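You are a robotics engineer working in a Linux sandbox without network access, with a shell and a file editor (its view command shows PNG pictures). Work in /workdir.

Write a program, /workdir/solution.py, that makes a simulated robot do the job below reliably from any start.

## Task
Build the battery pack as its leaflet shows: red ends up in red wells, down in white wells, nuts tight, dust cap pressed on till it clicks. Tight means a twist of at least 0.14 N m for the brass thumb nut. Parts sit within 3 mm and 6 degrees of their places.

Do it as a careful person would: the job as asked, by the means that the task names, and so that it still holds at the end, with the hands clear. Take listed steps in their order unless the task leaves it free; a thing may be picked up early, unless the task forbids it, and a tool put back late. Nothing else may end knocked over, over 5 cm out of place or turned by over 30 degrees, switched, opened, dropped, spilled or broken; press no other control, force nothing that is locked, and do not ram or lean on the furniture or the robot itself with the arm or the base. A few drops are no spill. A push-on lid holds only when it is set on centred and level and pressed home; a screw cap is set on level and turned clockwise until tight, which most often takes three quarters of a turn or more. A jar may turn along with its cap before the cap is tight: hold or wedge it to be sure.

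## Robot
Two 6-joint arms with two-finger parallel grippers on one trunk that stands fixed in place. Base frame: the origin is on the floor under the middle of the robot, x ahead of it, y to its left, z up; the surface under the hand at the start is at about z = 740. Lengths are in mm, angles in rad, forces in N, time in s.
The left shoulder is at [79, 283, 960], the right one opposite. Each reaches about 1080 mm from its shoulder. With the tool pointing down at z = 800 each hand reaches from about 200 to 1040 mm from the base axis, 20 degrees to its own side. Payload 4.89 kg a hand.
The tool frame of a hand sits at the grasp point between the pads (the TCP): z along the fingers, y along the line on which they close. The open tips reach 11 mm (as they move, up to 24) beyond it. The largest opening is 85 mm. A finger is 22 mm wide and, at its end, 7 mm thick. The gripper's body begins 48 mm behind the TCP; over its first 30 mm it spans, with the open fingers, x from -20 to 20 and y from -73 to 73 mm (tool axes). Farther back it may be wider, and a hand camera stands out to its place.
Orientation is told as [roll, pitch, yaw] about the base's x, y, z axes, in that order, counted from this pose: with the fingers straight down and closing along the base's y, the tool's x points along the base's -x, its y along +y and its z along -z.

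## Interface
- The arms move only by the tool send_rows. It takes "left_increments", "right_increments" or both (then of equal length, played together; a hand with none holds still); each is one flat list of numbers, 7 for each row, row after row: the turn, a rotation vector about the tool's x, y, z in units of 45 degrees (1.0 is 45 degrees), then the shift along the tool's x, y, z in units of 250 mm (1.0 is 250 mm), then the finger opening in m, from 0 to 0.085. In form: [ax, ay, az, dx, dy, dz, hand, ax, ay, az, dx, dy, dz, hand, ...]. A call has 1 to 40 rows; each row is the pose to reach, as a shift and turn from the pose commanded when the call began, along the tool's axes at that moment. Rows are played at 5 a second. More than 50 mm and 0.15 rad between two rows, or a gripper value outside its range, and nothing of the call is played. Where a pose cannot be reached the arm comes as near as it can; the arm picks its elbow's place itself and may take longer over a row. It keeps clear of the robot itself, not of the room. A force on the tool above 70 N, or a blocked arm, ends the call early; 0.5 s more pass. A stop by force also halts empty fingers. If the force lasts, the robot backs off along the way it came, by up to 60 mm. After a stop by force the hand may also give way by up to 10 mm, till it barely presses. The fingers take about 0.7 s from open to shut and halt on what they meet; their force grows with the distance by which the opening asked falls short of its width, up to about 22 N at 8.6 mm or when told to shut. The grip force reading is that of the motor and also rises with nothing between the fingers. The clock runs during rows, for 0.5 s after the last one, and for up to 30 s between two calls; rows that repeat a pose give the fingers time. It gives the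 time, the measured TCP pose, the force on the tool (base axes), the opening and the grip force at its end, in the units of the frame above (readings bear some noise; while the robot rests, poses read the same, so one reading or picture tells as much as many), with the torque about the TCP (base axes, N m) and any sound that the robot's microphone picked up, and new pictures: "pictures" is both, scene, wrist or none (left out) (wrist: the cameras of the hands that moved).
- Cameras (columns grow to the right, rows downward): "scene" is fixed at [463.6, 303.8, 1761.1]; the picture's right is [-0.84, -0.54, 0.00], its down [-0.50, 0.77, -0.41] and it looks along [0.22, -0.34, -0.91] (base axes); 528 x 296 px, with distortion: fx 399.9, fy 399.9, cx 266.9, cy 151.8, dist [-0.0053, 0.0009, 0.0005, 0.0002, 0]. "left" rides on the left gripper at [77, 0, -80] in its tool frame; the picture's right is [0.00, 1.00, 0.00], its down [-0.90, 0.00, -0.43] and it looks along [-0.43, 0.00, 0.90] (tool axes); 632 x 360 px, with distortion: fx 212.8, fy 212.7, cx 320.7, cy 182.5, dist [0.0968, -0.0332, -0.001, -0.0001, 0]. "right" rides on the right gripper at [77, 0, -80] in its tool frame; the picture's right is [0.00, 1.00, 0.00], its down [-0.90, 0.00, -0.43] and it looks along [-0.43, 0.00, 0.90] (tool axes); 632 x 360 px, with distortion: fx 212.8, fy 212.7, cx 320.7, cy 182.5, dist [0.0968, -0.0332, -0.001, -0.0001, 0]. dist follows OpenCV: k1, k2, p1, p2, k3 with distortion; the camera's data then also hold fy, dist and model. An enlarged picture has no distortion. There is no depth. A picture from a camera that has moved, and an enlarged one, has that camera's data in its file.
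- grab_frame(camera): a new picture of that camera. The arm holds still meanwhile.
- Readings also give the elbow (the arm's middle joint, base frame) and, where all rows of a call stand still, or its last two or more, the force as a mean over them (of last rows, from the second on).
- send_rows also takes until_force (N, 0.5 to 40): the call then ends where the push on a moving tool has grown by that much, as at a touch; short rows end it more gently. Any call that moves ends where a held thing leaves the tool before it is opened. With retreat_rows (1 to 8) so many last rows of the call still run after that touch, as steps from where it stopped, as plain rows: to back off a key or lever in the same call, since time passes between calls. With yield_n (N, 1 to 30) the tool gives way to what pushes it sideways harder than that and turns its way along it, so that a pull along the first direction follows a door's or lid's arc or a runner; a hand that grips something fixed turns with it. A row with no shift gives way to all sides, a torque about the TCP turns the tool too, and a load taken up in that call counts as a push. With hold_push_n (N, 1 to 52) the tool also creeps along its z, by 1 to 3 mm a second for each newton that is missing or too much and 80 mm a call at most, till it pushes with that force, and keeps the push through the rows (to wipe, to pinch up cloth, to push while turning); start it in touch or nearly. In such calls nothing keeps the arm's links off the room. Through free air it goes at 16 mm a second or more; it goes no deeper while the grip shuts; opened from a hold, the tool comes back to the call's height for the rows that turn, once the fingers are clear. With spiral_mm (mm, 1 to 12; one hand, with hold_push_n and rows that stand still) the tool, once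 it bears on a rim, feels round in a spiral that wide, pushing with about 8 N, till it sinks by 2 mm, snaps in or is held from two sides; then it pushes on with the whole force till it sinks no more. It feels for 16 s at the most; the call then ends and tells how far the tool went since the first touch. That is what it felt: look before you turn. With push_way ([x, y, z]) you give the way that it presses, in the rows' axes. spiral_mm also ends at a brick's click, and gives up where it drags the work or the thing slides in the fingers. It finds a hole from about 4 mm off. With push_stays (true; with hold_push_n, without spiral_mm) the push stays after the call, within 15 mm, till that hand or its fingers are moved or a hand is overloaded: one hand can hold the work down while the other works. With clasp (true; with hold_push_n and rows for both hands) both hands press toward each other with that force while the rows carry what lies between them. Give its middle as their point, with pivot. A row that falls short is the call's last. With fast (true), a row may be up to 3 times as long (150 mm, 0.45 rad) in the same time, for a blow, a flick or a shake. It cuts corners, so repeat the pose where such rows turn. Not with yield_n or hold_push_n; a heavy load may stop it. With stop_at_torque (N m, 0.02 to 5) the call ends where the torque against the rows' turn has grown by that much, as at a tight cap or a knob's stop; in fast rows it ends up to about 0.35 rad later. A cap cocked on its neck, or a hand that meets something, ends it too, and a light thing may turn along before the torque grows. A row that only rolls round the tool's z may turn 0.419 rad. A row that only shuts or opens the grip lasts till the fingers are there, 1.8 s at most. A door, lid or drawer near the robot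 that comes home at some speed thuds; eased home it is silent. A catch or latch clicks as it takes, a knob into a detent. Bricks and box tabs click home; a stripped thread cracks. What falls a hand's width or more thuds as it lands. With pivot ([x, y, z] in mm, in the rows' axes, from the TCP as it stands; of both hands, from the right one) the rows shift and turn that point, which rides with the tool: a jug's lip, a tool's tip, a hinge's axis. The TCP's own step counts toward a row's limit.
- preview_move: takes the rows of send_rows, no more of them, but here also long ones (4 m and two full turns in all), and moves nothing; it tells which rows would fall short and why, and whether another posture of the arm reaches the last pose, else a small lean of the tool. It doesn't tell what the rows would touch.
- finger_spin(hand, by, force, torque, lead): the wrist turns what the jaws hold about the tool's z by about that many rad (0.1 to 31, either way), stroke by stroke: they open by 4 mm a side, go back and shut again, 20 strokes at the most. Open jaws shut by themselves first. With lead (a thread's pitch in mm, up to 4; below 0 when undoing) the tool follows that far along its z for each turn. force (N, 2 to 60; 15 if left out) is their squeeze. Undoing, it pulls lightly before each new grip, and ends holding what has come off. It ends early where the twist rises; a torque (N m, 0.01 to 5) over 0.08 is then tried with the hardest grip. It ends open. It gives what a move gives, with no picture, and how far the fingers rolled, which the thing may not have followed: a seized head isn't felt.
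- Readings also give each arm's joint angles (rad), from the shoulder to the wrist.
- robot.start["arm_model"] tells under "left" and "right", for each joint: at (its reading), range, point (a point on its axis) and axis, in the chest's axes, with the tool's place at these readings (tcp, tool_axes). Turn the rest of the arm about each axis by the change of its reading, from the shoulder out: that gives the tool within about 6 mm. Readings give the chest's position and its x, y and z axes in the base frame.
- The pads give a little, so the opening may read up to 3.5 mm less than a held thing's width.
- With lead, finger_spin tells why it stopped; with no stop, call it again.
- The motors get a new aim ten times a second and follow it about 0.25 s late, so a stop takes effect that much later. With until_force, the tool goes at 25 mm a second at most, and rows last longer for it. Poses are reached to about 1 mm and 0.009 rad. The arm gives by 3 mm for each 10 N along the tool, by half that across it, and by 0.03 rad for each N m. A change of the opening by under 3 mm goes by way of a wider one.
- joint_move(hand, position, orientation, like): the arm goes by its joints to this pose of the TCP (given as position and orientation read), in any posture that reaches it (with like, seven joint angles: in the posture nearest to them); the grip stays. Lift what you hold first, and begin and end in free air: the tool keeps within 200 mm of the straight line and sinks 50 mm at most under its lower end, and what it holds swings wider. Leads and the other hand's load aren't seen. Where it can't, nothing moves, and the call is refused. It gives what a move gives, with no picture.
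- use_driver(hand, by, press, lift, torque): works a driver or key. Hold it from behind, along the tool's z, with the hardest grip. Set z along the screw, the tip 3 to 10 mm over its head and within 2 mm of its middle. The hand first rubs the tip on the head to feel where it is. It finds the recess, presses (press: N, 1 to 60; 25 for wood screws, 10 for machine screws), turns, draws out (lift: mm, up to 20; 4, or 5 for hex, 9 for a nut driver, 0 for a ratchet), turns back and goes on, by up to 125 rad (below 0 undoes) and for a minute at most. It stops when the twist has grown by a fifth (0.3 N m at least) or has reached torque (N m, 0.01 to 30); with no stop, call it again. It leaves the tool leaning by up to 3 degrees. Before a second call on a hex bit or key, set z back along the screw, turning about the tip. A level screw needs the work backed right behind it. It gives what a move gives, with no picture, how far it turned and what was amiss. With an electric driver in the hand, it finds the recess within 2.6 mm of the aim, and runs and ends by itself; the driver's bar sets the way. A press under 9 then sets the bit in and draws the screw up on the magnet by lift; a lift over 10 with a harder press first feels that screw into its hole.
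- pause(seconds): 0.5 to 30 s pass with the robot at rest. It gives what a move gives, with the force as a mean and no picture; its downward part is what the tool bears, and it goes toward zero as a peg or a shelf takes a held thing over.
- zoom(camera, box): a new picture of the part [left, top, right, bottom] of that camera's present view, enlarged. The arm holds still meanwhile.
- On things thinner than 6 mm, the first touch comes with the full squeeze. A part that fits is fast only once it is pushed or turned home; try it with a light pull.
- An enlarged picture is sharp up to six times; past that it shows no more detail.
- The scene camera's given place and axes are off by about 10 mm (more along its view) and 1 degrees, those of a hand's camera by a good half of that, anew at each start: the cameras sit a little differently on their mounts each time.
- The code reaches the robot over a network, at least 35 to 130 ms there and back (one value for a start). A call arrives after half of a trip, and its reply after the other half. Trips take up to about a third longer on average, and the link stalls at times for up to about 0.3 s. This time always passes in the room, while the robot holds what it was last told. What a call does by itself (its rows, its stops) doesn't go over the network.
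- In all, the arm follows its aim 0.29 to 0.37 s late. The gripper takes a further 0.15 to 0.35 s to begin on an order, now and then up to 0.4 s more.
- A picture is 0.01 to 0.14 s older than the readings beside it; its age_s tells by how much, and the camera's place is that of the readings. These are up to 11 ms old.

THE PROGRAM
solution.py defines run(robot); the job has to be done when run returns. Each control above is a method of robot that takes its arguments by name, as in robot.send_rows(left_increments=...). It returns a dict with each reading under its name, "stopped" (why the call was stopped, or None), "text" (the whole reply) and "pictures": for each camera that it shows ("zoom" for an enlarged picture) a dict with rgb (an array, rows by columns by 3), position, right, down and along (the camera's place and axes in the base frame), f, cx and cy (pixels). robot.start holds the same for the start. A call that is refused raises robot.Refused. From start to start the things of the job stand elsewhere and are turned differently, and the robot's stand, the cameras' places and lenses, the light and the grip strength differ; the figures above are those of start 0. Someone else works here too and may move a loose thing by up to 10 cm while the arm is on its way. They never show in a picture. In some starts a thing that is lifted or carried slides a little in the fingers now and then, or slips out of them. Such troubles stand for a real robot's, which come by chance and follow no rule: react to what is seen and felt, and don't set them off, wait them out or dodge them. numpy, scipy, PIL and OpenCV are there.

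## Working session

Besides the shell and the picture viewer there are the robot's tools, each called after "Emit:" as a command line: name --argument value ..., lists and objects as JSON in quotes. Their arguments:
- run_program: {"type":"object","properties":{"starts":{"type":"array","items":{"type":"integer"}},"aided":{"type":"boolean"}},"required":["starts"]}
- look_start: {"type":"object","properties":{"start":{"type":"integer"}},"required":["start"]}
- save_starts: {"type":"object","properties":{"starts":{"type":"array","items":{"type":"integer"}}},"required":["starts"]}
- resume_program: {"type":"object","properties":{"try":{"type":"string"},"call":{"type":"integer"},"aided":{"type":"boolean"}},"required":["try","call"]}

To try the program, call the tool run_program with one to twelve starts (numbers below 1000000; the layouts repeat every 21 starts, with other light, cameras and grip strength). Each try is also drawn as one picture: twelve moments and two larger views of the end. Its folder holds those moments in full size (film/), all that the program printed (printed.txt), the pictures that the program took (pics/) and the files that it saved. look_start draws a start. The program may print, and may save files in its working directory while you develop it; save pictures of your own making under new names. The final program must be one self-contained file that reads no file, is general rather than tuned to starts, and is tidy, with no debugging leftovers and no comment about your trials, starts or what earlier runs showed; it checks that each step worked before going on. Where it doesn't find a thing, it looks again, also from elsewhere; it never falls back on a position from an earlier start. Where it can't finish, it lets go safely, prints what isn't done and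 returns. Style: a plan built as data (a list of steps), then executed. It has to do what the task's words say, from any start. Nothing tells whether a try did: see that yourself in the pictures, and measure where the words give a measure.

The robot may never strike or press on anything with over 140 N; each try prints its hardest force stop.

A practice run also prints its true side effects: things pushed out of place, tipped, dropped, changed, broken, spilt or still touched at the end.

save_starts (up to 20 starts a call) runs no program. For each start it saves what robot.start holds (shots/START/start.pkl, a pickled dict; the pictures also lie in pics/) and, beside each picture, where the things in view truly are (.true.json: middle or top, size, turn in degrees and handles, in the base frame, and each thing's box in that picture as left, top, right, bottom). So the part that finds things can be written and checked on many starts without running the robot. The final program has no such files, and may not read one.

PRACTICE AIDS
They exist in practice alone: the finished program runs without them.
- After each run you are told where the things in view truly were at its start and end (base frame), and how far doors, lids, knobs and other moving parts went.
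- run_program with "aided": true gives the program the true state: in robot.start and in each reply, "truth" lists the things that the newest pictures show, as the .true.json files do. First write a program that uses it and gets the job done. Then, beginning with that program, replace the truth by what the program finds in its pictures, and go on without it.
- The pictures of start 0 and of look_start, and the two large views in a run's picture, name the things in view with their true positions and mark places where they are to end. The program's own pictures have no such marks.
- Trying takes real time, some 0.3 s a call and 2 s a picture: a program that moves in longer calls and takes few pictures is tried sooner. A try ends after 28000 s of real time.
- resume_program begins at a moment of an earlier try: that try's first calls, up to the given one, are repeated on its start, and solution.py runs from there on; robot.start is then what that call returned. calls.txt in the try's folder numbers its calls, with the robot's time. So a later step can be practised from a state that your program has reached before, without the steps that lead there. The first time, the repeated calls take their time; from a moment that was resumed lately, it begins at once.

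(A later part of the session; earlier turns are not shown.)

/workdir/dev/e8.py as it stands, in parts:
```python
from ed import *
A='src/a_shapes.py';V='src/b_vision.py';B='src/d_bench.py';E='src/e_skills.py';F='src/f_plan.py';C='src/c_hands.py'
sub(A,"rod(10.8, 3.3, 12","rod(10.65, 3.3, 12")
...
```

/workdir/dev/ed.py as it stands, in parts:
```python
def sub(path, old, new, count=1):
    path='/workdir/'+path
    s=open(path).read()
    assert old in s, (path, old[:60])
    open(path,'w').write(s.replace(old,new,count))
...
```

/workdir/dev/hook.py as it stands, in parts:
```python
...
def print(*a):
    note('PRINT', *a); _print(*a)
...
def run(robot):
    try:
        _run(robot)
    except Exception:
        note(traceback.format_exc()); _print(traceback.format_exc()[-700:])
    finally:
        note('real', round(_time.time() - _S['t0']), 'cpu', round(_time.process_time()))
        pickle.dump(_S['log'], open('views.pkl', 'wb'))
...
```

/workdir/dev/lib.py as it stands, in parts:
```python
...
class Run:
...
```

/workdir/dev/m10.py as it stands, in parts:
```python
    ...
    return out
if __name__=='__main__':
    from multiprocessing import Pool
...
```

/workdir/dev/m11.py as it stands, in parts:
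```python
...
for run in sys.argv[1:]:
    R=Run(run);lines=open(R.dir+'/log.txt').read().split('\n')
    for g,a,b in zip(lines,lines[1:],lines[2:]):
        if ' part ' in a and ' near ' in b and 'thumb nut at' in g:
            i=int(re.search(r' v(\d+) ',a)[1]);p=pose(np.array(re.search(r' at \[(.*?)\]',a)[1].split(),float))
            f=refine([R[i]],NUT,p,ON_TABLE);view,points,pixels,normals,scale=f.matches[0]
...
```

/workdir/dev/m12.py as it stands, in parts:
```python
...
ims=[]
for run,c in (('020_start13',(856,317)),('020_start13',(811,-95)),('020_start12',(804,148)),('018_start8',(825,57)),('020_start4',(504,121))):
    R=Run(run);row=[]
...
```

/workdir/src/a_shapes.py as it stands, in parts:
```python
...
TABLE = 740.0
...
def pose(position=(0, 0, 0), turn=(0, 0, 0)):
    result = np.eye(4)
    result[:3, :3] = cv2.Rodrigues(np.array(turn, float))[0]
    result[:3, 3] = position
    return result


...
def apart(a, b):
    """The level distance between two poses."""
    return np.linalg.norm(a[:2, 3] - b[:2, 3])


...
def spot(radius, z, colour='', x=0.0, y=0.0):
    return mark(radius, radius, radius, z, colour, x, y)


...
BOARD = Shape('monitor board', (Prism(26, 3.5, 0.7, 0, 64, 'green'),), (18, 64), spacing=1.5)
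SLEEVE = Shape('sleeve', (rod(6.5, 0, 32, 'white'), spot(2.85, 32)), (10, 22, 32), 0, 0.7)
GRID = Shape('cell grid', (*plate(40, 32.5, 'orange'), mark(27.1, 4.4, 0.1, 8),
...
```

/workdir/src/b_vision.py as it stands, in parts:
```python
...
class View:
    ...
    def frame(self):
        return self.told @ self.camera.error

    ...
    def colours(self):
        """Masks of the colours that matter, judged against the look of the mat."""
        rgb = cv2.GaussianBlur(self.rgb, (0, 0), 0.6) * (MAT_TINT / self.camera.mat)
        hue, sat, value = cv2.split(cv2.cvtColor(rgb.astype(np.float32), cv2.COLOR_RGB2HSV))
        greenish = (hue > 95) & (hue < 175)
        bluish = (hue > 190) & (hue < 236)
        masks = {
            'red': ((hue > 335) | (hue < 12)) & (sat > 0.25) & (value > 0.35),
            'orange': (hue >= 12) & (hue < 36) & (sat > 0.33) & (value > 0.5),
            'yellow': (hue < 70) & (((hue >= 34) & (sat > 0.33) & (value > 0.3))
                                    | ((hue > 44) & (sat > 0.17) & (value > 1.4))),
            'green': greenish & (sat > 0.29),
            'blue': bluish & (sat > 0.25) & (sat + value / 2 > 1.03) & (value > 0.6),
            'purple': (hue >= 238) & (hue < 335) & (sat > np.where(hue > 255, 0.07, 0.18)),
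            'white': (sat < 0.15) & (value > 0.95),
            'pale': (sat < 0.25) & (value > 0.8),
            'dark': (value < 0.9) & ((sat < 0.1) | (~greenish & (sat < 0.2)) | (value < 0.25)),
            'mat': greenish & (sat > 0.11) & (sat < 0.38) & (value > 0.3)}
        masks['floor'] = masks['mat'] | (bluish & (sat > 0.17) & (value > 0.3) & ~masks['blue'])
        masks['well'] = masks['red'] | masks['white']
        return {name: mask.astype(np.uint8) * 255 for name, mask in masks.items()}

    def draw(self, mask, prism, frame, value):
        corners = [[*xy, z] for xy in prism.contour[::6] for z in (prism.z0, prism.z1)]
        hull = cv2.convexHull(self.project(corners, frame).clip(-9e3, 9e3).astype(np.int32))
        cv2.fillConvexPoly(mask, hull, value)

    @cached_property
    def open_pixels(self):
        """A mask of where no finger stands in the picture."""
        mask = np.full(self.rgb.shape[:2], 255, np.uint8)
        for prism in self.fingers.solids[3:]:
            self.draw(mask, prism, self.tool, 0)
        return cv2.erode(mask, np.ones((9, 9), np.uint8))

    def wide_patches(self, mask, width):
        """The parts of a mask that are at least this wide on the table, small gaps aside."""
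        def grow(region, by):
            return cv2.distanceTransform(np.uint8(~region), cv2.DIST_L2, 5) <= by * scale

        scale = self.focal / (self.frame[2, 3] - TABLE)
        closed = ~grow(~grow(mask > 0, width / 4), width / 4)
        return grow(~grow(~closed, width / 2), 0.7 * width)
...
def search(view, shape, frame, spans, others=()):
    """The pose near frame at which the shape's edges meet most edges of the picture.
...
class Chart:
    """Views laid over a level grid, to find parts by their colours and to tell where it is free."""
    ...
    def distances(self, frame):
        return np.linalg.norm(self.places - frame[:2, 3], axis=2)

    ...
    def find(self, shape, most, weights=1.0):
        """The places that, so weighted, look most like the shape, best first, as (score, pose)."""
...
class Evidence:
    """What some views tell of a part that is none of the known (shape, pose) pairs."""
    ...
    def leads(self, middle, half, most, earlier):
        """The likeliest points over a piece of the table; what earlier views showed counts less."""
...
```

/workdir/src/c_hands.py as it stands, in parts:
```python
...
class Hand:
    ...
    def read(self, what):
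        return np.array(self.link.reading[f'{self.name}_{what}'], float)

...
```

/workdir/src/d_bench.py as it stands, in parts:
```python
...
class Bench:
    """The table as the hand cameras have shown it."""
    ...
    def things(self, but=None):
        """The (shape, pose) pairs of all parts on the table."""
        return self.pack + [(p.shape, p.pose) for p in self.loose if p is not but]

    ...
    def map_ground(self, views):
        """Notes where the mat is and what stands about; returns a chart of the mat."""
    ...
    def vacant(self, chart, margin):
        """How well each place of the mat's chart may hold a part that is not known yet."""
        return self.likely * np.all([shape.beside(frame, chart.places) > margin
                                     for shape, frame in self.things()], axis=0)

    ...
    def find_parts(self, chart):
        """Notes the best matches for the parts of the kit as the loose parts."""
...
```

View /workdir/v/m12.png

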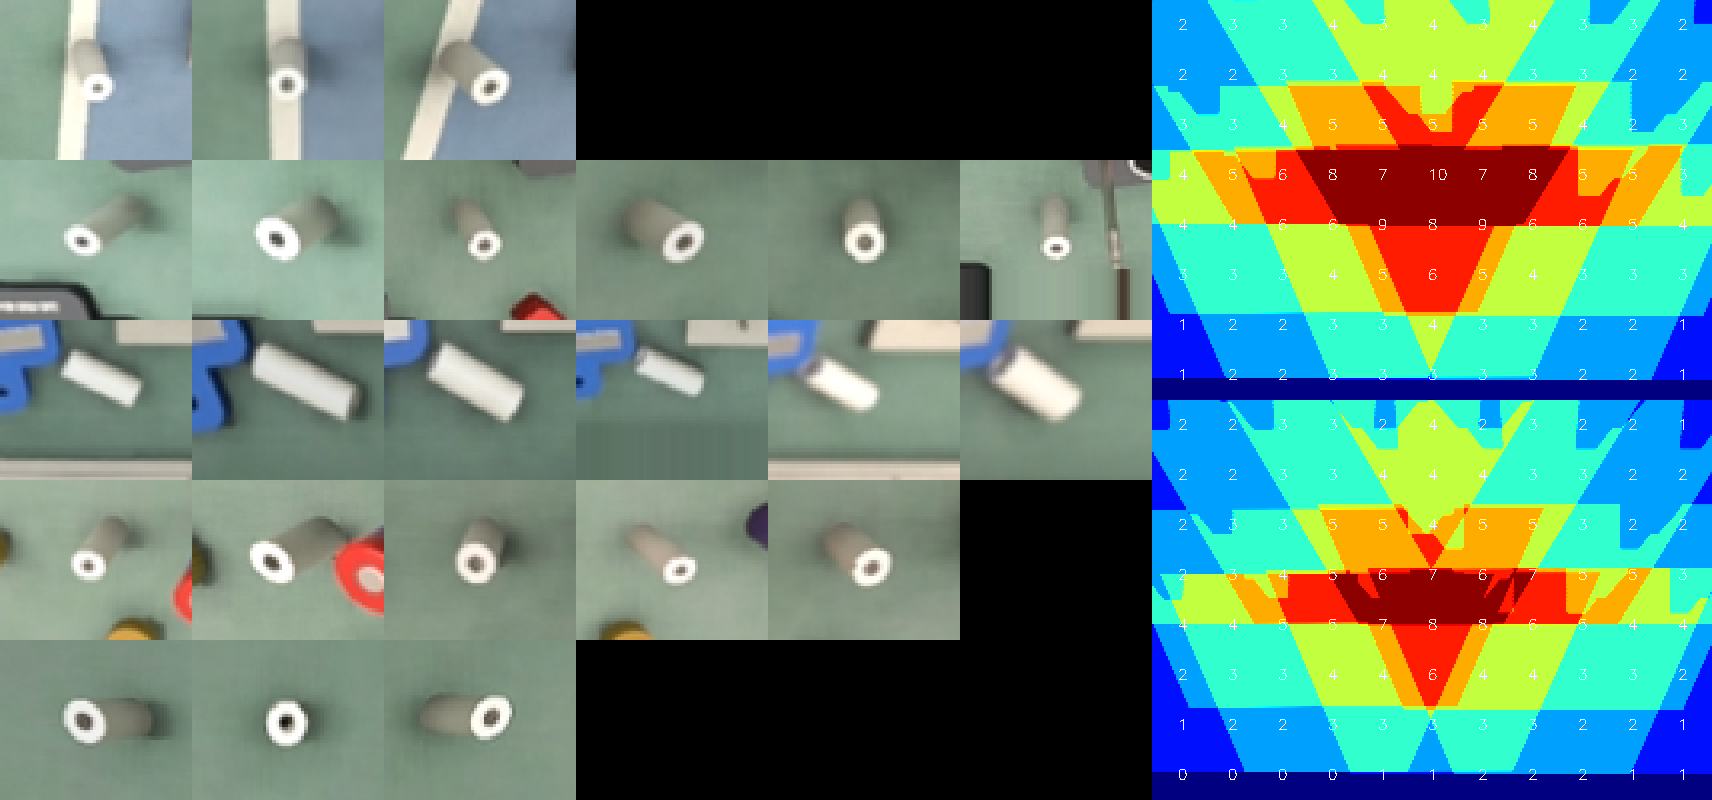

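```bash
cd /workdir/dev; cat > e9.py <<'E'
from ed import *
A='src/a_shapes.py';V='src/b_vision.py';B='src/d_bench.py'
sub(A,"spot(2.85, 32)), (10, 22, 32), 0, 0.7)","spot(2.85, 32, 'hole')), (32,), 0, 0.7)")
sub(V,'''        masks['well'] = masks['red'] | masks['white']
        return {name: mask.astype(np.uint8) * 255 for name, mask in masks.items()}
''','''        masks['well'] = masks['red'] | masks['white']
        masks['hole'] = self.holes(rgb.min(2))
        return {name: mask.astype(np.uint8) * 255 for name, mask in masks.items()}

    @property
    def scale(self):
        """Pixels to the mm, on the table."""
        return self.focal / (self.frame[2, 3] - TABLE)

    def holes(self, light):
        """Where a small dark spot has white all round it."""
        size = int(9 * self.scale) | 1
        slant = np.eye(int(0.7 * size) | 1)
        lines = [np.ones((size, 1)), np.ones((1, size)), slant, slant[::-1]]
        filled = np.min([cv2.morphologyEx(light, cv2.MORPH_CLOSE, np.uint8(k)) for k in lines], 0)
        return cv2.dilate(np.uint8((filled > 1) & (light < 0.8 * filled)), None)
''')
sub(V,'''<= by * scale

        scale = self.focal / (self.frame[2, 3] - TABLE)
''','''<= by * self.scale

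''')
E
python3 e9.py; cat > m13.py <<'E'
from lib import *
cv2.setNumThreads(1)
def job(run):
    R=Run(run);n0=int(sys.argv[1]);views=[R[i] for i in range(n0)]
    b=Bench.__new__(Bench);b.fitted=[];b.loose=[]
    n=[i for i,e in enumerate(R.L) if e['known']][0]
    b.case=R.L[n]['known'][0][1]
    chart=b.map_ground(views);b.find_parts(chart);b.loose=[p for p in b.loose if p.shape is not SLEEVE]
    return run[-7:]+' '+' '.join(f'{s:.2f}@{f[0,3]:.0f},{f[1,3]:.0f}' for s,f in chart.find(SLEEVE,3,b.vacant(chart,6)))
if __name__=='__main__':
    from multiprocessing import Pool
    for o in Pool(2).map(job,sys.argv[2:]): print(o)
E
OMP_NUM_THREADS=1 python3 m13.py 10 018_start{0,1,3,6,7,8,9} 019_start{2,5} 020_start{4,10,11,12,13}
```

```text
_start0 0.80@760,32 0.80@798,96 0.15@946,162
_start1 0.79@676,92 0.79@790,290 0.13@814,366
_start3 0.80@768,234 0.74@422,222 0.10@840,214
_start6 0.87@844,-154 0.81@568,254 0.19@882,234
_start7 0.82@774,-50 0.74@940,216 0.12@898,126
_start8 0.78@824,56 0.74@904,134 0.17@906,358
_start9 0.68@738,236 0.57@830,250 0.09@404,-420
_start2 0.83@626,50 0.80@802,4 0.14@954,164
_start5 0.81@682,74 0.61@700,236 0.13@904,92
_start4 0.86@504,120 0.80@690,-40 0.14@886,282
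start10 0.82@886,16 0.80@684,162 0.14@838,320
start11 0.77@780,-68 0.72@742,108 0.11@900,158
start12 0.77@682,236 0.15@746,336 0.14@530,220
start13 0.76@808,-96 0.53@856,316 0.13@942,154
```

```bash
cd /workdir/dev; cat > m14.py <<'E'
from lib import *
import re
np.set_printoptions(precision=0,suppress=True,linewidth=200)
R=Run('020_start12');views=[R[i] for i in range(10)]
b=Bench.__new__(Bench);b.fitted=[];b.loose=[]
n=[i for i,e in enumerate(R.L) if e['known']][0]
b.case=R.L[n]['known'][0][1]
t=time.time();chart=b.map_ground(views);b.find_parts(chart);b.loose.pop();print('survey cpu',time.time()-t)
far=Evidence(views,SLEEVE,b.things())
print(np.array(far.leads(np.mean(b.mat,0),np.ptp(b.mat,axis=0)/2+150,8,views)).tolist())
for run in ('020_start12','020_start10','018_start8'):
    R=Run(run);lines=open(R.dir+'/log.txt').read().split('\n')
    for g,a in zip(lines,lines[1:]):
        if ' part ' in a and 'sleeve at' in g:
            i=int(re.search(r' v(\d+) ',a)[1]);p=pose(np.array(re.search(r' at \[(.*?)\]',a)[1].split(),float))
            t=time.time();ch=Chart([R[i]],p[:2,3]+3,36.5,1.0);s,m=ch.find(SLEEVE,1,ch.distances(p)<20)[0]
            print(re.search('part (\S+ sup \S+)',a)[1],round(float(s),2),round(apart(m,p),1),round(time.time()-t,2))
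E
OMP_NUM_THREADS=1 python3 m14.py 2>&1 | grep -v Warn; cd ..; grep -B7 "PRINT cell 2" runs/020_start8/log.txt | cut -c1-170;  grep -B1 -A2 "PRINT survey" runs/020_start10/log.txt | cut -c1-170; grep -B3 "PRINT lid" runs/020_start12/log.txt | cut -c1-170
```

```text
  print(re.search('part (\S+ sup \S+)',a)[1],round(float(s),2),round(apart(m,p),1),round(time.time()-t,2))
survey cpu 4.933953762054443
[[805.0, 154.0, 753.0], [844.0, 115.0, 761.0], [847.0, -2.0, 745.0], [847.0, -80.0, 745.0], [847.0, -41.0, 745.0], [844.0, 241.0, 761.0], [778.0, 292.0, 761.0], [682.0, -278.0, 745.0]]
0.70 sup 1.00/173 0.84 0.7 0.04
0.45 sup 0.27/173 0.29 19.6 0.04
0.62 sup 0.99/173 0.79 0.7 0.04
0.34 sup 0.99/173 0.38 0.7 0.04
0.42 sup 0.99/173 0.5 0.7 0.04
0.43 sup 1.00/173 0.77 0.7 0.04
0.59 sup 1.00/173 0.87 0.7 0.04
0.46 sup 0.24/173 0.18 7.9 0.04
0.59 sup 0.99/173 0.87 0.7 0.04
 203.5 c106 from [ 0.68  0.29 18.  ]
 205.6 c107 peck [0. 0.] to [ 0.37 -0.46 10.2 ] True [0.3 0.1 0.2] [ 0.04  0.04 -0.02]
 212.8 c112 #12 v29 case sup 0.91/711 at [696.25 106.35 740.  ] d [-0.11 -0.15 -0.  ] [-0.    0.    0.01]
 212.8 c113 #13 v30 seated sup 0.16/184 at [715.37 130.7  736.8 ] d [-0.03  0.3  -8.2 ] [0.01 0.   0.  ]
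 221.2 c116 tamp -2.2415445571390364 [ 0.1  0.  -0.3]
 226.2 c120 #14 v31 case sup 0.89/710 at [696.09 106.47 740.  ] d [-0.12  0.16  0.  ] [-0.   -0.   -0.02]
 226.2 c121 #15 v32 seated sup 0.21/189 at [715.31 130.57 736.99] d [-0.    0.03 -8.  ] [-0.08 -0.01 -0.  ]
 226.2 c121 PRINT cell 2: the cell does not sit in its place
  70.3 c43 PRINT survey: the case is not clear in the pictures
 147.0 c87 calib [ 0.47 -2.15 -4.66] [-6.24 -1.45 -1.71] [785.28  25.87] 77.99
 184.8 c101 calib [ -0.91   1.84 -12.67] [ -9.61 -12.37  -6.56] [784.95  26.16] 77.88
1017.4 c525 from [ 0.09  0.2  24.7 ]
1021.5 c526 peck [0. 0.] to [0.17 0.45 2.4 ] True [2.3 0.8 0. ] [-0.01 -0.01 -0.04]
1027.8 c533 #77 v128 case sup 0.29/569 at [633.64 110.91 740.  ] d [ 0.41  0.04 -0.  ] [-0.    0.   -0.09]
1027.8 c533 PRINT lid: the case is not where it was
```

```bash
cd /workdir; sed -n '/== cell 1/,/PRINT cell 1/p' runs/020_start10/log.txt | grep -v " from " | cut -c1-140 | (head -12; echo ...; tail -4); sed -n '/== monitor/,/PRINT monitor/p' runs/020_start13/log.txt | grep -v " from " | cut -c1-140 | (head -14; echo ...; tail -3)
```

```text
 200.1 c103 == cell 1
 200.1 c103 grasp left cell at [652. 280.] cost 0.0 yaw -0.00 lean 0 w 21 tilt 0.00 rise 0.0
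 205.2 c106 #2 v33 part 0.40 sup 0.87/259 at [653.55 282.02 745.  ] d [1.55 2.02 5.  ] [0. 0. 0.]
 209.2 c109 #3 v34 near 0.88 [ 0.06 -0.03] sup 0.92/259 at [653.65 281.95 745.  ] d [ 0.1  -0.07  0.  ] [ 0. -0.  0.]
 214.7 c112 gap 20.9 [ 0.36  0.   75.  ] [ 0.36 -0.42 75.  ]
 227.1 c117 #4 v35 grip sup 0.51/231 at [767.63  31.49 860.93] d [-0.28  0.22  0.  ] [-0. -0. -0.]
 227.1 c118 #5 v36 case sup 0.82/751 at [784.83  25.84 740.  ] d [-0.59  0.27  0.  ] [0.   0.   0.02]
 237.1 c122 peck [0. 0.] to [ 0.61 -0.22 13.6 ] True [-0.6 -1.3  0.3] [ 0.   -0.02  0.01]
 239.7 c124 peck [0. 0.] to [-0.69 -0.05 13.5 ] True [ 0.7 -0.5  1.3] [ 0.02 -0.03  0.  ]
 242.4 c126 peck [0.7 0. ] to [ 0.58 -0.49 13.2 ] True [-0.2 -0.8 -0.3] [-0.05  0.05  0.04]
 245.2 c128 peck [-0.6  0.4] to [-0.53 -0.06 13.5 ] True [-0.2 -0.6  0.9] [-0.02 -0.01  0.04]
 247.9 c130 peck [ 0.2 -0.7] to [ 0.05 -0.23 13.6 ] True [-0.1 -0.2 -0.2] [-0.01  0.01 -0.01]
...
 463.1 c239 == monitor board
 463.1 c239 grasp left monitor board at [894. 218.] cost 1.5 yaw 1.40 lean 0 w 7 tilt 0.00 rise 0.0
 476.3 c244 #38 v55 part 0.80 sup 0.85/143 at [891.47 212.04 745.  ] d [-6.3   1.48  5.  ] [ 0.   -0.   -1.14]
 480.6 c247 #39 v56 near 0.80 [0.16 0.43] sup 0.83/143 at [892.4  214.97 745.  ] d [ 3.06 -0.35 -0.  ] [ 0.   -0.    0.55]
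 485.4 c250 gap 6.9 [-0.04  0.   83.2 ] [-0.04  0.03 83.1 ]
 502.9 c256 #40 v57 grip sup 0.57/114 at [744.37 -28.7  860.7 ] d [ 0.47 -0.25  0.  ] [-0. -0. -0.]
 502.9 c257 #41 v58 case sup 0.90/302 at [743.95 -28.55 740.  ] d [-0.41  0.33  0.  ] [-0.   -0.   -0.13]
 513.2 c261 peck [0. 0.] to [-0.43 -0.15 14.8 ] True [0.7 0.9 0.1] [-0.01  0.02  0.02]
 515.9 c263 peck [0. 0.] to [-0.07 -0.31 14.8 ] True [-1.   0.8  0.3] [-0.02 -0.02  0.  ]
 518.8 c265 peck [0.7 0. ] to [ 0.8   0.05 14.5 ] True [-0.5 -0.2  0.3] [ 0.   -0.02 -0.03]
 521.6 c267 peck [-0.6  0.4] to [-0.28  0.71 14.8 ] True [-0.6  0.1  0.8] [-0.05  0.02 -0.01]
 524.5 c269 peck [ 0.2 -0.7] to [ 0.26 -1.14 14.7 ] True [-0.9  0.3  0.8] [ 0.01 -0.01 -0.01]
 527.2 c271 peck [0.2 0.7] to [-0.25  0.8  14.7 ] True [-0.3 -0.4  1.1] [-0.01 -0.02 -0.01]
 530.0 c273 peck [-0.6 -0.4] to [-0.59 -0.13 14.8 ] True [-0.4  0.1  0.4] [ 0.03 -0.01  0.  ]
...
```

```bash
cd /workdir; ls; wc -l src/*; cat mk.py
```

```text
dev
mk.py
mont.py
pics
runs
shots
solution.py
src
src_009
src_011
src_013
src_015
src_018
start0
v
  378 src/a_shapes.py
  588 src/b_vision.py
  184 src/c_hands.py
  341 src/d_bench.py
  497 src/e_skills.py
  118 src/f_plan.py
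 2106 total
"""mk.py [hook] [extra...] [resume=RUN:step_text] [stop=step_text]"""
import glob,sys,re,pickle,zlib,base64
text=''.join(open(f).read() for f in sorted(glob.glob('/workdir/src/[a-z]_*.py')))
if len(sys.argv)==1:
    import ast
    lines=text.split('\n')
    for n in ast.walk(ast.parse(text)):
        if isinstance(n,ast.Expr) and isinstance(n.value,ast.Call) and getattr(n.value.func,'id','')=='note':
            for i in range(n.lineno-1,n.end_lineno): lines[i]=None
    text='\n'.join(l for l in lines if l is not None)
for extra in sys.argv[1:]:
    if extra.startswith('resume='):
        run,step=extra[7:].split(':')
        raw=open(glob.glob(f'/workdir/runs/{run}/state_{step}.pkl')[0],'rb').read()
        text+=f'\nSTATE = {base64.b64encode(zlib.compress(raw))!r}\n'
        print('resume at call',pickle.loads(raw)['call'])
    elif extra.startswith('stop='): text+=f'\nSTOP_AT = {extra[5:].replace("_"," ")!r}\n'
    else: text+=open(f'/workdir/dev/{extra}.py').read()
open('/workdir/solution.py','w').write(text)
compile(text,'solution.py','exec')
print(len(text.splitlines()),'lines')
```

```bash
cd /workdir; cat src/d_bench.py
```

```text
# ---------------------------------------------------------------- what stands where

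KIT = [((GRID,), 1), ((CONTACTS,), 1), ((LID,), 1), ((BOARD,), 1), (CELLS, 6),
       ((CAP,), 1), ((NUT,), 2), ((SLEEVE,), 2)]
SURVEY_POSES = [(560, 320, 0), (690, 220, 0), (800, 320, 0.2), (800, 110, 0.2), (560, 110, 0)]
SURVEY_BOX = (96, 0, 536, 250)
CARRY = STUD_TOP + 14
VIEWPOINTS = [(0, 15, 250), (-1.55, 15, 165), (0, -55, 165), (1.55, 15, 165)]    # yaw, back, height


@dataclass(eq=False)
class Part:
    shape: Shape
    pose: np.ndarray
    awry: bool = False      # it does not stand upright on the table
    sought: bool = False    # it has been measured from all round


def sought_part(shape, frame):
    """The loose part that a search has found at this pose."""
    if shape in UPSIDE_DOWN and tilt(frame) > 2.8:
        shape, frame = UPSIDE_DOWN[shape], frame @ shape.upending
    awry = tilt(frame) > 0.06 or frame[2, 3] > TABLE + 2.5
    upright = pose((*shape.middle(frame)[:2, 3], TABLE), (0, 0, heading(frame)))
    return Part(shape, frame if awry else upright, awry, sought=True)


def corners(shape, frame, margin):
    """Points that enclose a shape with a margin."""
    points = [[p.x + sx * (p.hx + margin), p.y + sy * (p.hy + margin), z] for p in shape.solids
              for sx in (1, -1) for sy in (1, -1) for z in (p.z0, p.z1)]
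    return carry(frame, points)


def clearance(hand, tool, opening, points):
    """How near the hand, coming in along its fingers, and its arm get to these points."""
    links = hand.posture(tool)
    if links is None:
        return -np.inf
    local = carry(inverse(tool), points)
    local = local[np.linalg.norm(local[:, :2], axis=1) < 140]
    camera = np.maximum(CAMERA_BODY.distance(local), local[:, 2] - CAMERA_BODY.z1)
    high = points[points[:, 2] > links[:, 2].min() - 105]
    arm = np.linalg.norm(high[:, None] - links, axis=2) - 65
    over_table = np.r_[links[:, 2] - 65, carry(tool, CAMERA_CORNERS)[:, 2]] - TABLE
    return min(values.min(initial=40)
               for values in (gripper(opening).distance(local), camera, arm, over_table))


class Bench:
    """The table as the hand cameras have shown it."""

    def __init__(self, robot):
        link = Link(robot)
        self.hands = [Hand(link, 'left'), Hand(link, 'right')]
        self.case = None
        self.fitted = []                    # (shape, pose in the case's frame)
        self.loose = []
        self.astray = None                  # a part that left the fingers or its place
        self.first_views = []
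        self.failed_grasps = []
        self.ground = np.zeros((0, 3))      # points on top of all that is not a part
        self.mat = None                     # its two far corners
        self.likely = None                  # how well each place of its chart may hold a part

    @property
    def pack(self):
        return [(CASE, self.case)] + [(shape, self.case @ seat) for shape, seat in self.fitted]

    @property
    def tall(self):
        return self.ground[self.ground[:, 2] > TABLE + STUD_TOP]

    def other(self, hand):
        return self.hands[hand is self.hands[0]]

    def things(self, but=None):
        """The (shape, pose) pairs of all parts on the table."""
        return self.pack + [(p.shape, p.pose) for p in self.loose if p is not but]

    def obstacles(self, but=None):
        ground = self.ground[but.shape.beside(but.pose, self.ground) > 5] if but else self.ground
        return np.vstack([ground] + [carry(frame, shape.skin) for shape, frame in self.things(but)])

    # ---- getting about

    def nearest_hand(self, frame):
        return min(self.hands, key=lambda hand: np.linalg.norm((hand.base - frame[:3, 3])[:2]))

    def lifted(self, hand, tool):
        """The pose, raised till the hand and its load clear the studs."""
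        points = [carry(tool, (0, 0, 30)), *carry(tool, CAMERA_CORNERS)]
        if hand.held:
            points += [*carry(tool @ hand.grip, hand.held.skin)]
        return hand.within_reach(shift(z=max(0, TABLE + CARRY - np.min(points, 0)[2])) @ tool)

    def travel(self, hand, goal, opening=None, alone=True):
        """Goes up, across and down, round the leaflets, with the other arm out of the way."""
        if alone:
            self.park(self.other(hand))
        start, end = self.lifted(hand, hand.aim), self.lifted(hand, goal)

        def room(way):
            return min(clearance(hand, tool @ shift(z=30), Hand.OPEN, self.tall)
                       for a, b in zip(way, way[1:])
                       for tool in hand.line(a, b, np.arange(1, 8) / 8))

        middle = hand.line(start, end, [0.5])[0]
        ways = [[start, end]] + [[start, shift(-back, 0, 30) @ middle, end] for back in (70, 160)]
        way = ways[0] if room(ways[0]) > 12 else max(ways, key=room)
        for tool in [*way, goal]:
            if not np.allclose(tool, hand.aim, atol=0.02) and (tool is not start or
                                                              tool[2, 3] > hand.aim[2, 3] + 3):
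                hand.move(tool, 0.65 if hand.held else 1, None if tool is start else opening)

    def park(self, hand):
        if np.linalg.norm((hand.aim - hand.rest)[:3, 3]) > 10:
            self.travel(hand, hand.rest, alone=False)

    # ---- surveying

    def views_of_table(self):
        views = []
        for hand, (x, y, lean) in itertools.product(self.hands, SURVEY_POSES):
            self.travel(hand, tool_pose((x, y * hand.side, 1060), 0, lean), Hand.OPEN)
            views.append(hand.view(SURVEY_BOX))
        return views

    def views_round(self, hand, middle, points):
        """Pictures of these points from four sides."""
        views = []
        for yaw, back, height in VIEWPOINTS:
            tool = hand.within_reach(pose(middle, (0, 0, yaw)) @ tool_pose((-back, 0, height)))
            while clearance(hand, tool, Hand.OPEN, self.tall) < 20 and tool[2, 3] < TABLE + 380:
                tool = hand.within_reach(shift(-15, 0, 8) @ tool)
            self.travel(hand, tool, Hand.OPEN)
            views.append(hand.look(points))
        return views

    def survey(self):
        """Looks over the whole table and notes the case, the loose parts and all else."""
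        views = self.first_views = self.views_of_table()
        for hand in self.hands:
            hand.camera.learn_tint([view for view in views if view.camera is hand.camera])
        self.find_case(self.map_ground(views))
        self.find_parts(self.map_ground(views))
        for shape, frame in self.things():
            self.clear_ground(shape, frame)
            if shape is BOARD:
                holder = BOARD_HOLDER.outline(BOARD_HOLDER.z1, 6)[0]
                self.ground = np.vstack([self.ground, carry(frame, holder)])

    def chart_mat(self, views):
        return Chart(views, np.mean(self.mat, axis=0), np.ptp(self.mat, axis=0) / 2 + 120)

    def off_mat(self, places):
        return np.maximum(self.mat[0] - places, places - self.mat[1]).max(-1).clip(0)

    def map_ground(self, views):
        """Notes where the mat is and what stands about; returns a chart of the mat."""
        wide = Chart(views, (730, 0), np.array([430, 700]), 4.0)
        heights, leaflets = wide.relief()
        mat = wide.places[wide.mat()]
        self.mat = mat.min(0), mat.max(0)
        chart = self.chart_mat(views)
        nearness = 1 / (1 + (self.off_mat(chart.places) / 70) ** 4)
        self.likely = nearness * ~chart.taken_from(wide, leaflets)
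        sparse = (np.indices(wide.shape) % 3 == 0).all(0)
        standing = (heights > 0) & (sparse | (self.off_mat(wide.places) < 70) & ~leaflets)
        self.ground = np.c_[wide.places[standing], TABLE + heights[standing]]
        return chart

    def vacant(self, chart, margin):
        """How well each place of the mat's chart may hold a part that is not known yet."""
        return self.likely * np.all([shape.beside(frame, chart.places) > margin
                                     for shape, frame in self.things()], axis=0)

    def clear_ground(self, shape, frame):
        self.ground = self.ground[shape.beside(frame, self.ground) > 7]

    def find_case(self, chart):
        """Finds the case, and calibrates each camera on it."""
        guess = chart.find(CASE, 1, self.likely)[0][1]
        for hand in reversed(self.hands):
            views = self.views_round(hand, guess[:3, 3], corners(CASE, guess, 25))
            guesses = [Chart([view], guess[:2, 3], 110).find(CASE, 1)[0][1] for view in views]
            guess = calibrate(views, [nearest_turn(g, guess, np.pi) for g in guesses])
        self.case = guess

    def find_parts(self, chart):
        """Notes the best matches for the parts of the kit as the loose parts."""
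        self.loose = []
        for shapes, count in KIT:
            vacant, found = self.vacant(chart, 6), []
            matches = [(score, Part(shape, frame))
                       for shape in shapes for score, frame in chart.find(shape, 8, vacant)]
            for score, part in sorted(matches, key=lambda match: -match[0]):
                if score > 0.1 and all(apart(part.pose, other.pose) > 15 for other in found):
                    found.append(part)
            self.loose += found[:count]

    # ---- seeking what has gone astray

    def evidence_round(self, shape, middle, half):
        box = middle + np.array(list(itertools.product((half, -half), (half, -half), (30, -30))))
        views = self.views_round(self.nearest_hand(pose(middle)), middle, box)
        return Evidence(views, shape, self.things())

    def leads(self, shape, place):
        """Points at which a part may be: first round this place, then all over the table."""
        near = self.evidence_round(shape, np.r_[place, TABLE + 30], 130)
        yield from near.leads(place, 150, 2, self.first_views)
        far = Evidence(self.views_of_table(), shape, self.things())
        chart = self.chart_mat(far.views)
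        middle, half = np.mean(self.mat, axis=0), np.ptp(self.mat, axis=0) / 2
        lying = far.leads(middle, half + 150, 4, self.first_views)
        for rank, (_, standing) in enumerate(chart.find(shape, 4, self.vacant(chart, 16))):
            yield from [shape.middle(standing)[:3, 3], *lying[rank:rank + 1]]

    def seek(self):
        """Finds the part that is astray, however it lies, and notes it as loose."""
        shape = CELL_RED_UP if self.astray.shape in CELLS else self.astray.shape
        for lead in self.leads(shape, self.astray.pose[:2, 3]):
            evidence = self.evidence_round(shape, lead, max(shape.radius, shape.height / 2) + 30)
            fit = evidence.fit(lead)
            note(f'seek {lead} fill {evidence.filling(fit.pose[None])[0]:.2f} tilt {tilt(fit.pose):.2f}', fit, pose(lead), shape, evidence.views[-1])
            middle = shape.middle(fit.pose)[:3, 3]
            known = any(np.linalg.norm(other.middle(frame)[:3, 3] - middle) < 9
                        for other, frame in self.things() if other.name == shape.name)
            coloured = evidence.filling(fit.pose[None])[0] > 0
            if fit.support > 0.6 and fit.count > 250 and coloured and not known:
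                self.loose.insert(0, sought_part(shape, fit.pose))
                self.astray = None
                return
        raise Trouble(f'the {shape.name} is nowhere to be seen')

    def miss(self, part):
        """Notes that a part is not where it was seen."""
        self.loose.remove(part)
        self.astray = part

    # ---- measuring from close by

    def measure_case(self, hand, extra=()):
        """Brings the case's pose up to date; extra parts may sit in it beside the fitted ones."""
        def others(case, but=()):
            return [(shape, case @ seat) for shape, seat in inside if shape not in but] + hand.load

        def fit_near(guess, reach):
            whole = refine([view], stack, guess, sigmas, others(guess, PLATES), reach=reach)
            bare = refine([view], CASE, whole.pose, np.minimum(sigmas, PLAY), others(whole.pose))
            return bare if whole.support > 0.35 else whole

        inside = [*self.fitted, *extra]
        stack = stacked([(shape, seat) for shape, seat in inside if shape in PLATES])
        covered = hand.held in PLATES
        sigmas = UNTURNED if covered else ON_TABLE
        view = hand.look(corners(stack, self.case, 8))
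        fit = fit_near(self.case, 1.2)
        for span in () if covered else (6, 30, 110):
            if fit.support > 0.6:
                break
            guesses = [self.case]
            if span > 6:
                view = hand.look(corners(stack, self.case, span))
                matches = Chart([view], self.case[:2, 3], span + 70).find(stack, 2)
                guesses = [nearest_turn(frame, self.case, np.pi) for _, frame in matches]
            for guess in guesses:
                spans = {0: (7.5, 1.5), 1: (7.5, 1.5), 5: (0.18, 0.03)}
                guess = search(view, stack, guess, spans, others(guess, PLATES))
                fit = best_of([fit, fit_near(guess, 2.0)])
        note('case', fit, self.case, CASE, view)
        if fit.support < 0.5:
            raise Trouble('the case is not where it was')
        self.case = fit.pose
        return view

    def overlook(self, extra=()):
        """Measures the case with an empty hand, which stays above it."""
        hand = self.nearest_hand(self.case)
        yaw = hand.bearing(tool_pose(self.case[:3, 3]))
        above = pose(self.case[:3, 3], (0, 0, yaw)) @ tool_pose((20, 0, 190))
        self.travel(hand, hand.within_reach(above), Hand.OPEN)
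        return hand, self.measure_case(hand, extra)

    def measure_part(self, hand, part):
        """Measures a loose part that stands upright; returns the view if it is there."""
        others = self.things(but=part)
        view = hand.look(corners(part.shape, part.pose, 22))
        chart = Chart([view], part.pose[:2, 3], part.shape.radius + 30, 1.0)
        score, match = chart.find(part.shape, 1, chart.distances(part.pose) < 20)[0]
        if part.shape in CELLS:
            part.shape = view.cell_at(match)
        shape = part.shape

        def fit_at(z, guess):
            spans = {0: (6, 1), 1: (6, 1), 5: (0.2 if shape.period else 0, 0.025)}
            guess = search(view, shape, shift(z=TABLE + z - guess[2, 3]) @ guess, spans, others)
            return refine([view], shape, guess, ON_TABLE, others)

        fit = best_of(fit_at(0, guess) for guess in (match, part.pose))
        round_foot = shape.solids[0].grown(5).outline(0, 2)[0]
        round_foot = round_foot[view.unhidden(round_foot, fit.pose, [(shape, fit.pose)])]
        if shape.height > 50 and view.share('floor', round_foot, fit.pose) < 0.25:
            fit = fit_at(HOLDER_FLOOR, fit.pose)
        note(f'part {score:.2f}', fit, part.pose, shape, view)
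        if fit.support < (0.5 if score > 0.12 or apart(fit.pose, part.pose) < 3 else 0.72):
            return None
        part.pose = nearest_turn(fit.pose, part.pose, shape.period)
        return view

    def grip_holds(self, hand):
        """Whether the held part still sits in the fingers as it was gripped."""
        view = hand.look(corners(hand.held, hand.tool @ hand.grip, 6))
        expected = view.tool @ hand.grip
        fit = refine([view], hand.held, expected, (2, 2, FIXED, FIXED, FIXED, FIXED), self.pack,
                     feet=True, axes=view.tool)
        note('grip', fit, expected, hand.held, view)
        return fit.support > 0.35 and np.linalg.norm((fit.pose - expected)[:3, 3]) < 2.5

    def sits_at(self, hand, shape, seat, slack=3.0, all_round=False):
        """Whether the camera of an empty hand over the case shows a part at this seat."""
        if shape is BOARD:
            above = self.case @ shift(z=155)
            sides = [above @ spin(yaw) @ tool_pose((30, 0, 0)) for yaw in (np.pi / 2, -np.pi / 2)]
            hand.move(hand.within_reach(min(sides, key=hand.awkwardness)))
        self.measure_case(hand, [(shape, seat)] * (shape not in PLATES))
        expected = self.case @ seat
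        box = corners(shape, expected, 8)
        views = self.views_round(hand, expected[:3, 3], box) if all_round else [hand.look(box)]
        axes = shape.middle(expected)
        axes = axes @ spin(np.arctan2(*(views[0].frame - axes)[1::-1, 3]))
        raised = search(views[0], shape, expected, {0: (1, 1), 1: (1, 1), 2: (16, 1)}, self.pack)
        fit = best_of(refine(views, shape, shift(z=rise) @ expected, ON_SEAT, self.pack, axes=axes)
                      for rise in (0, raised[2, 3] - expected[2, 3]))
        note('seated', fit, expected, shape, views[0])
        if shape in CELLS and views[0].cell_at(fit.pose) is not shape:
            return False
        return fit.support > 0.5 and (fit.pose - expected)[2, 3] < slack and tilt(fit.pose) < 0.05
```

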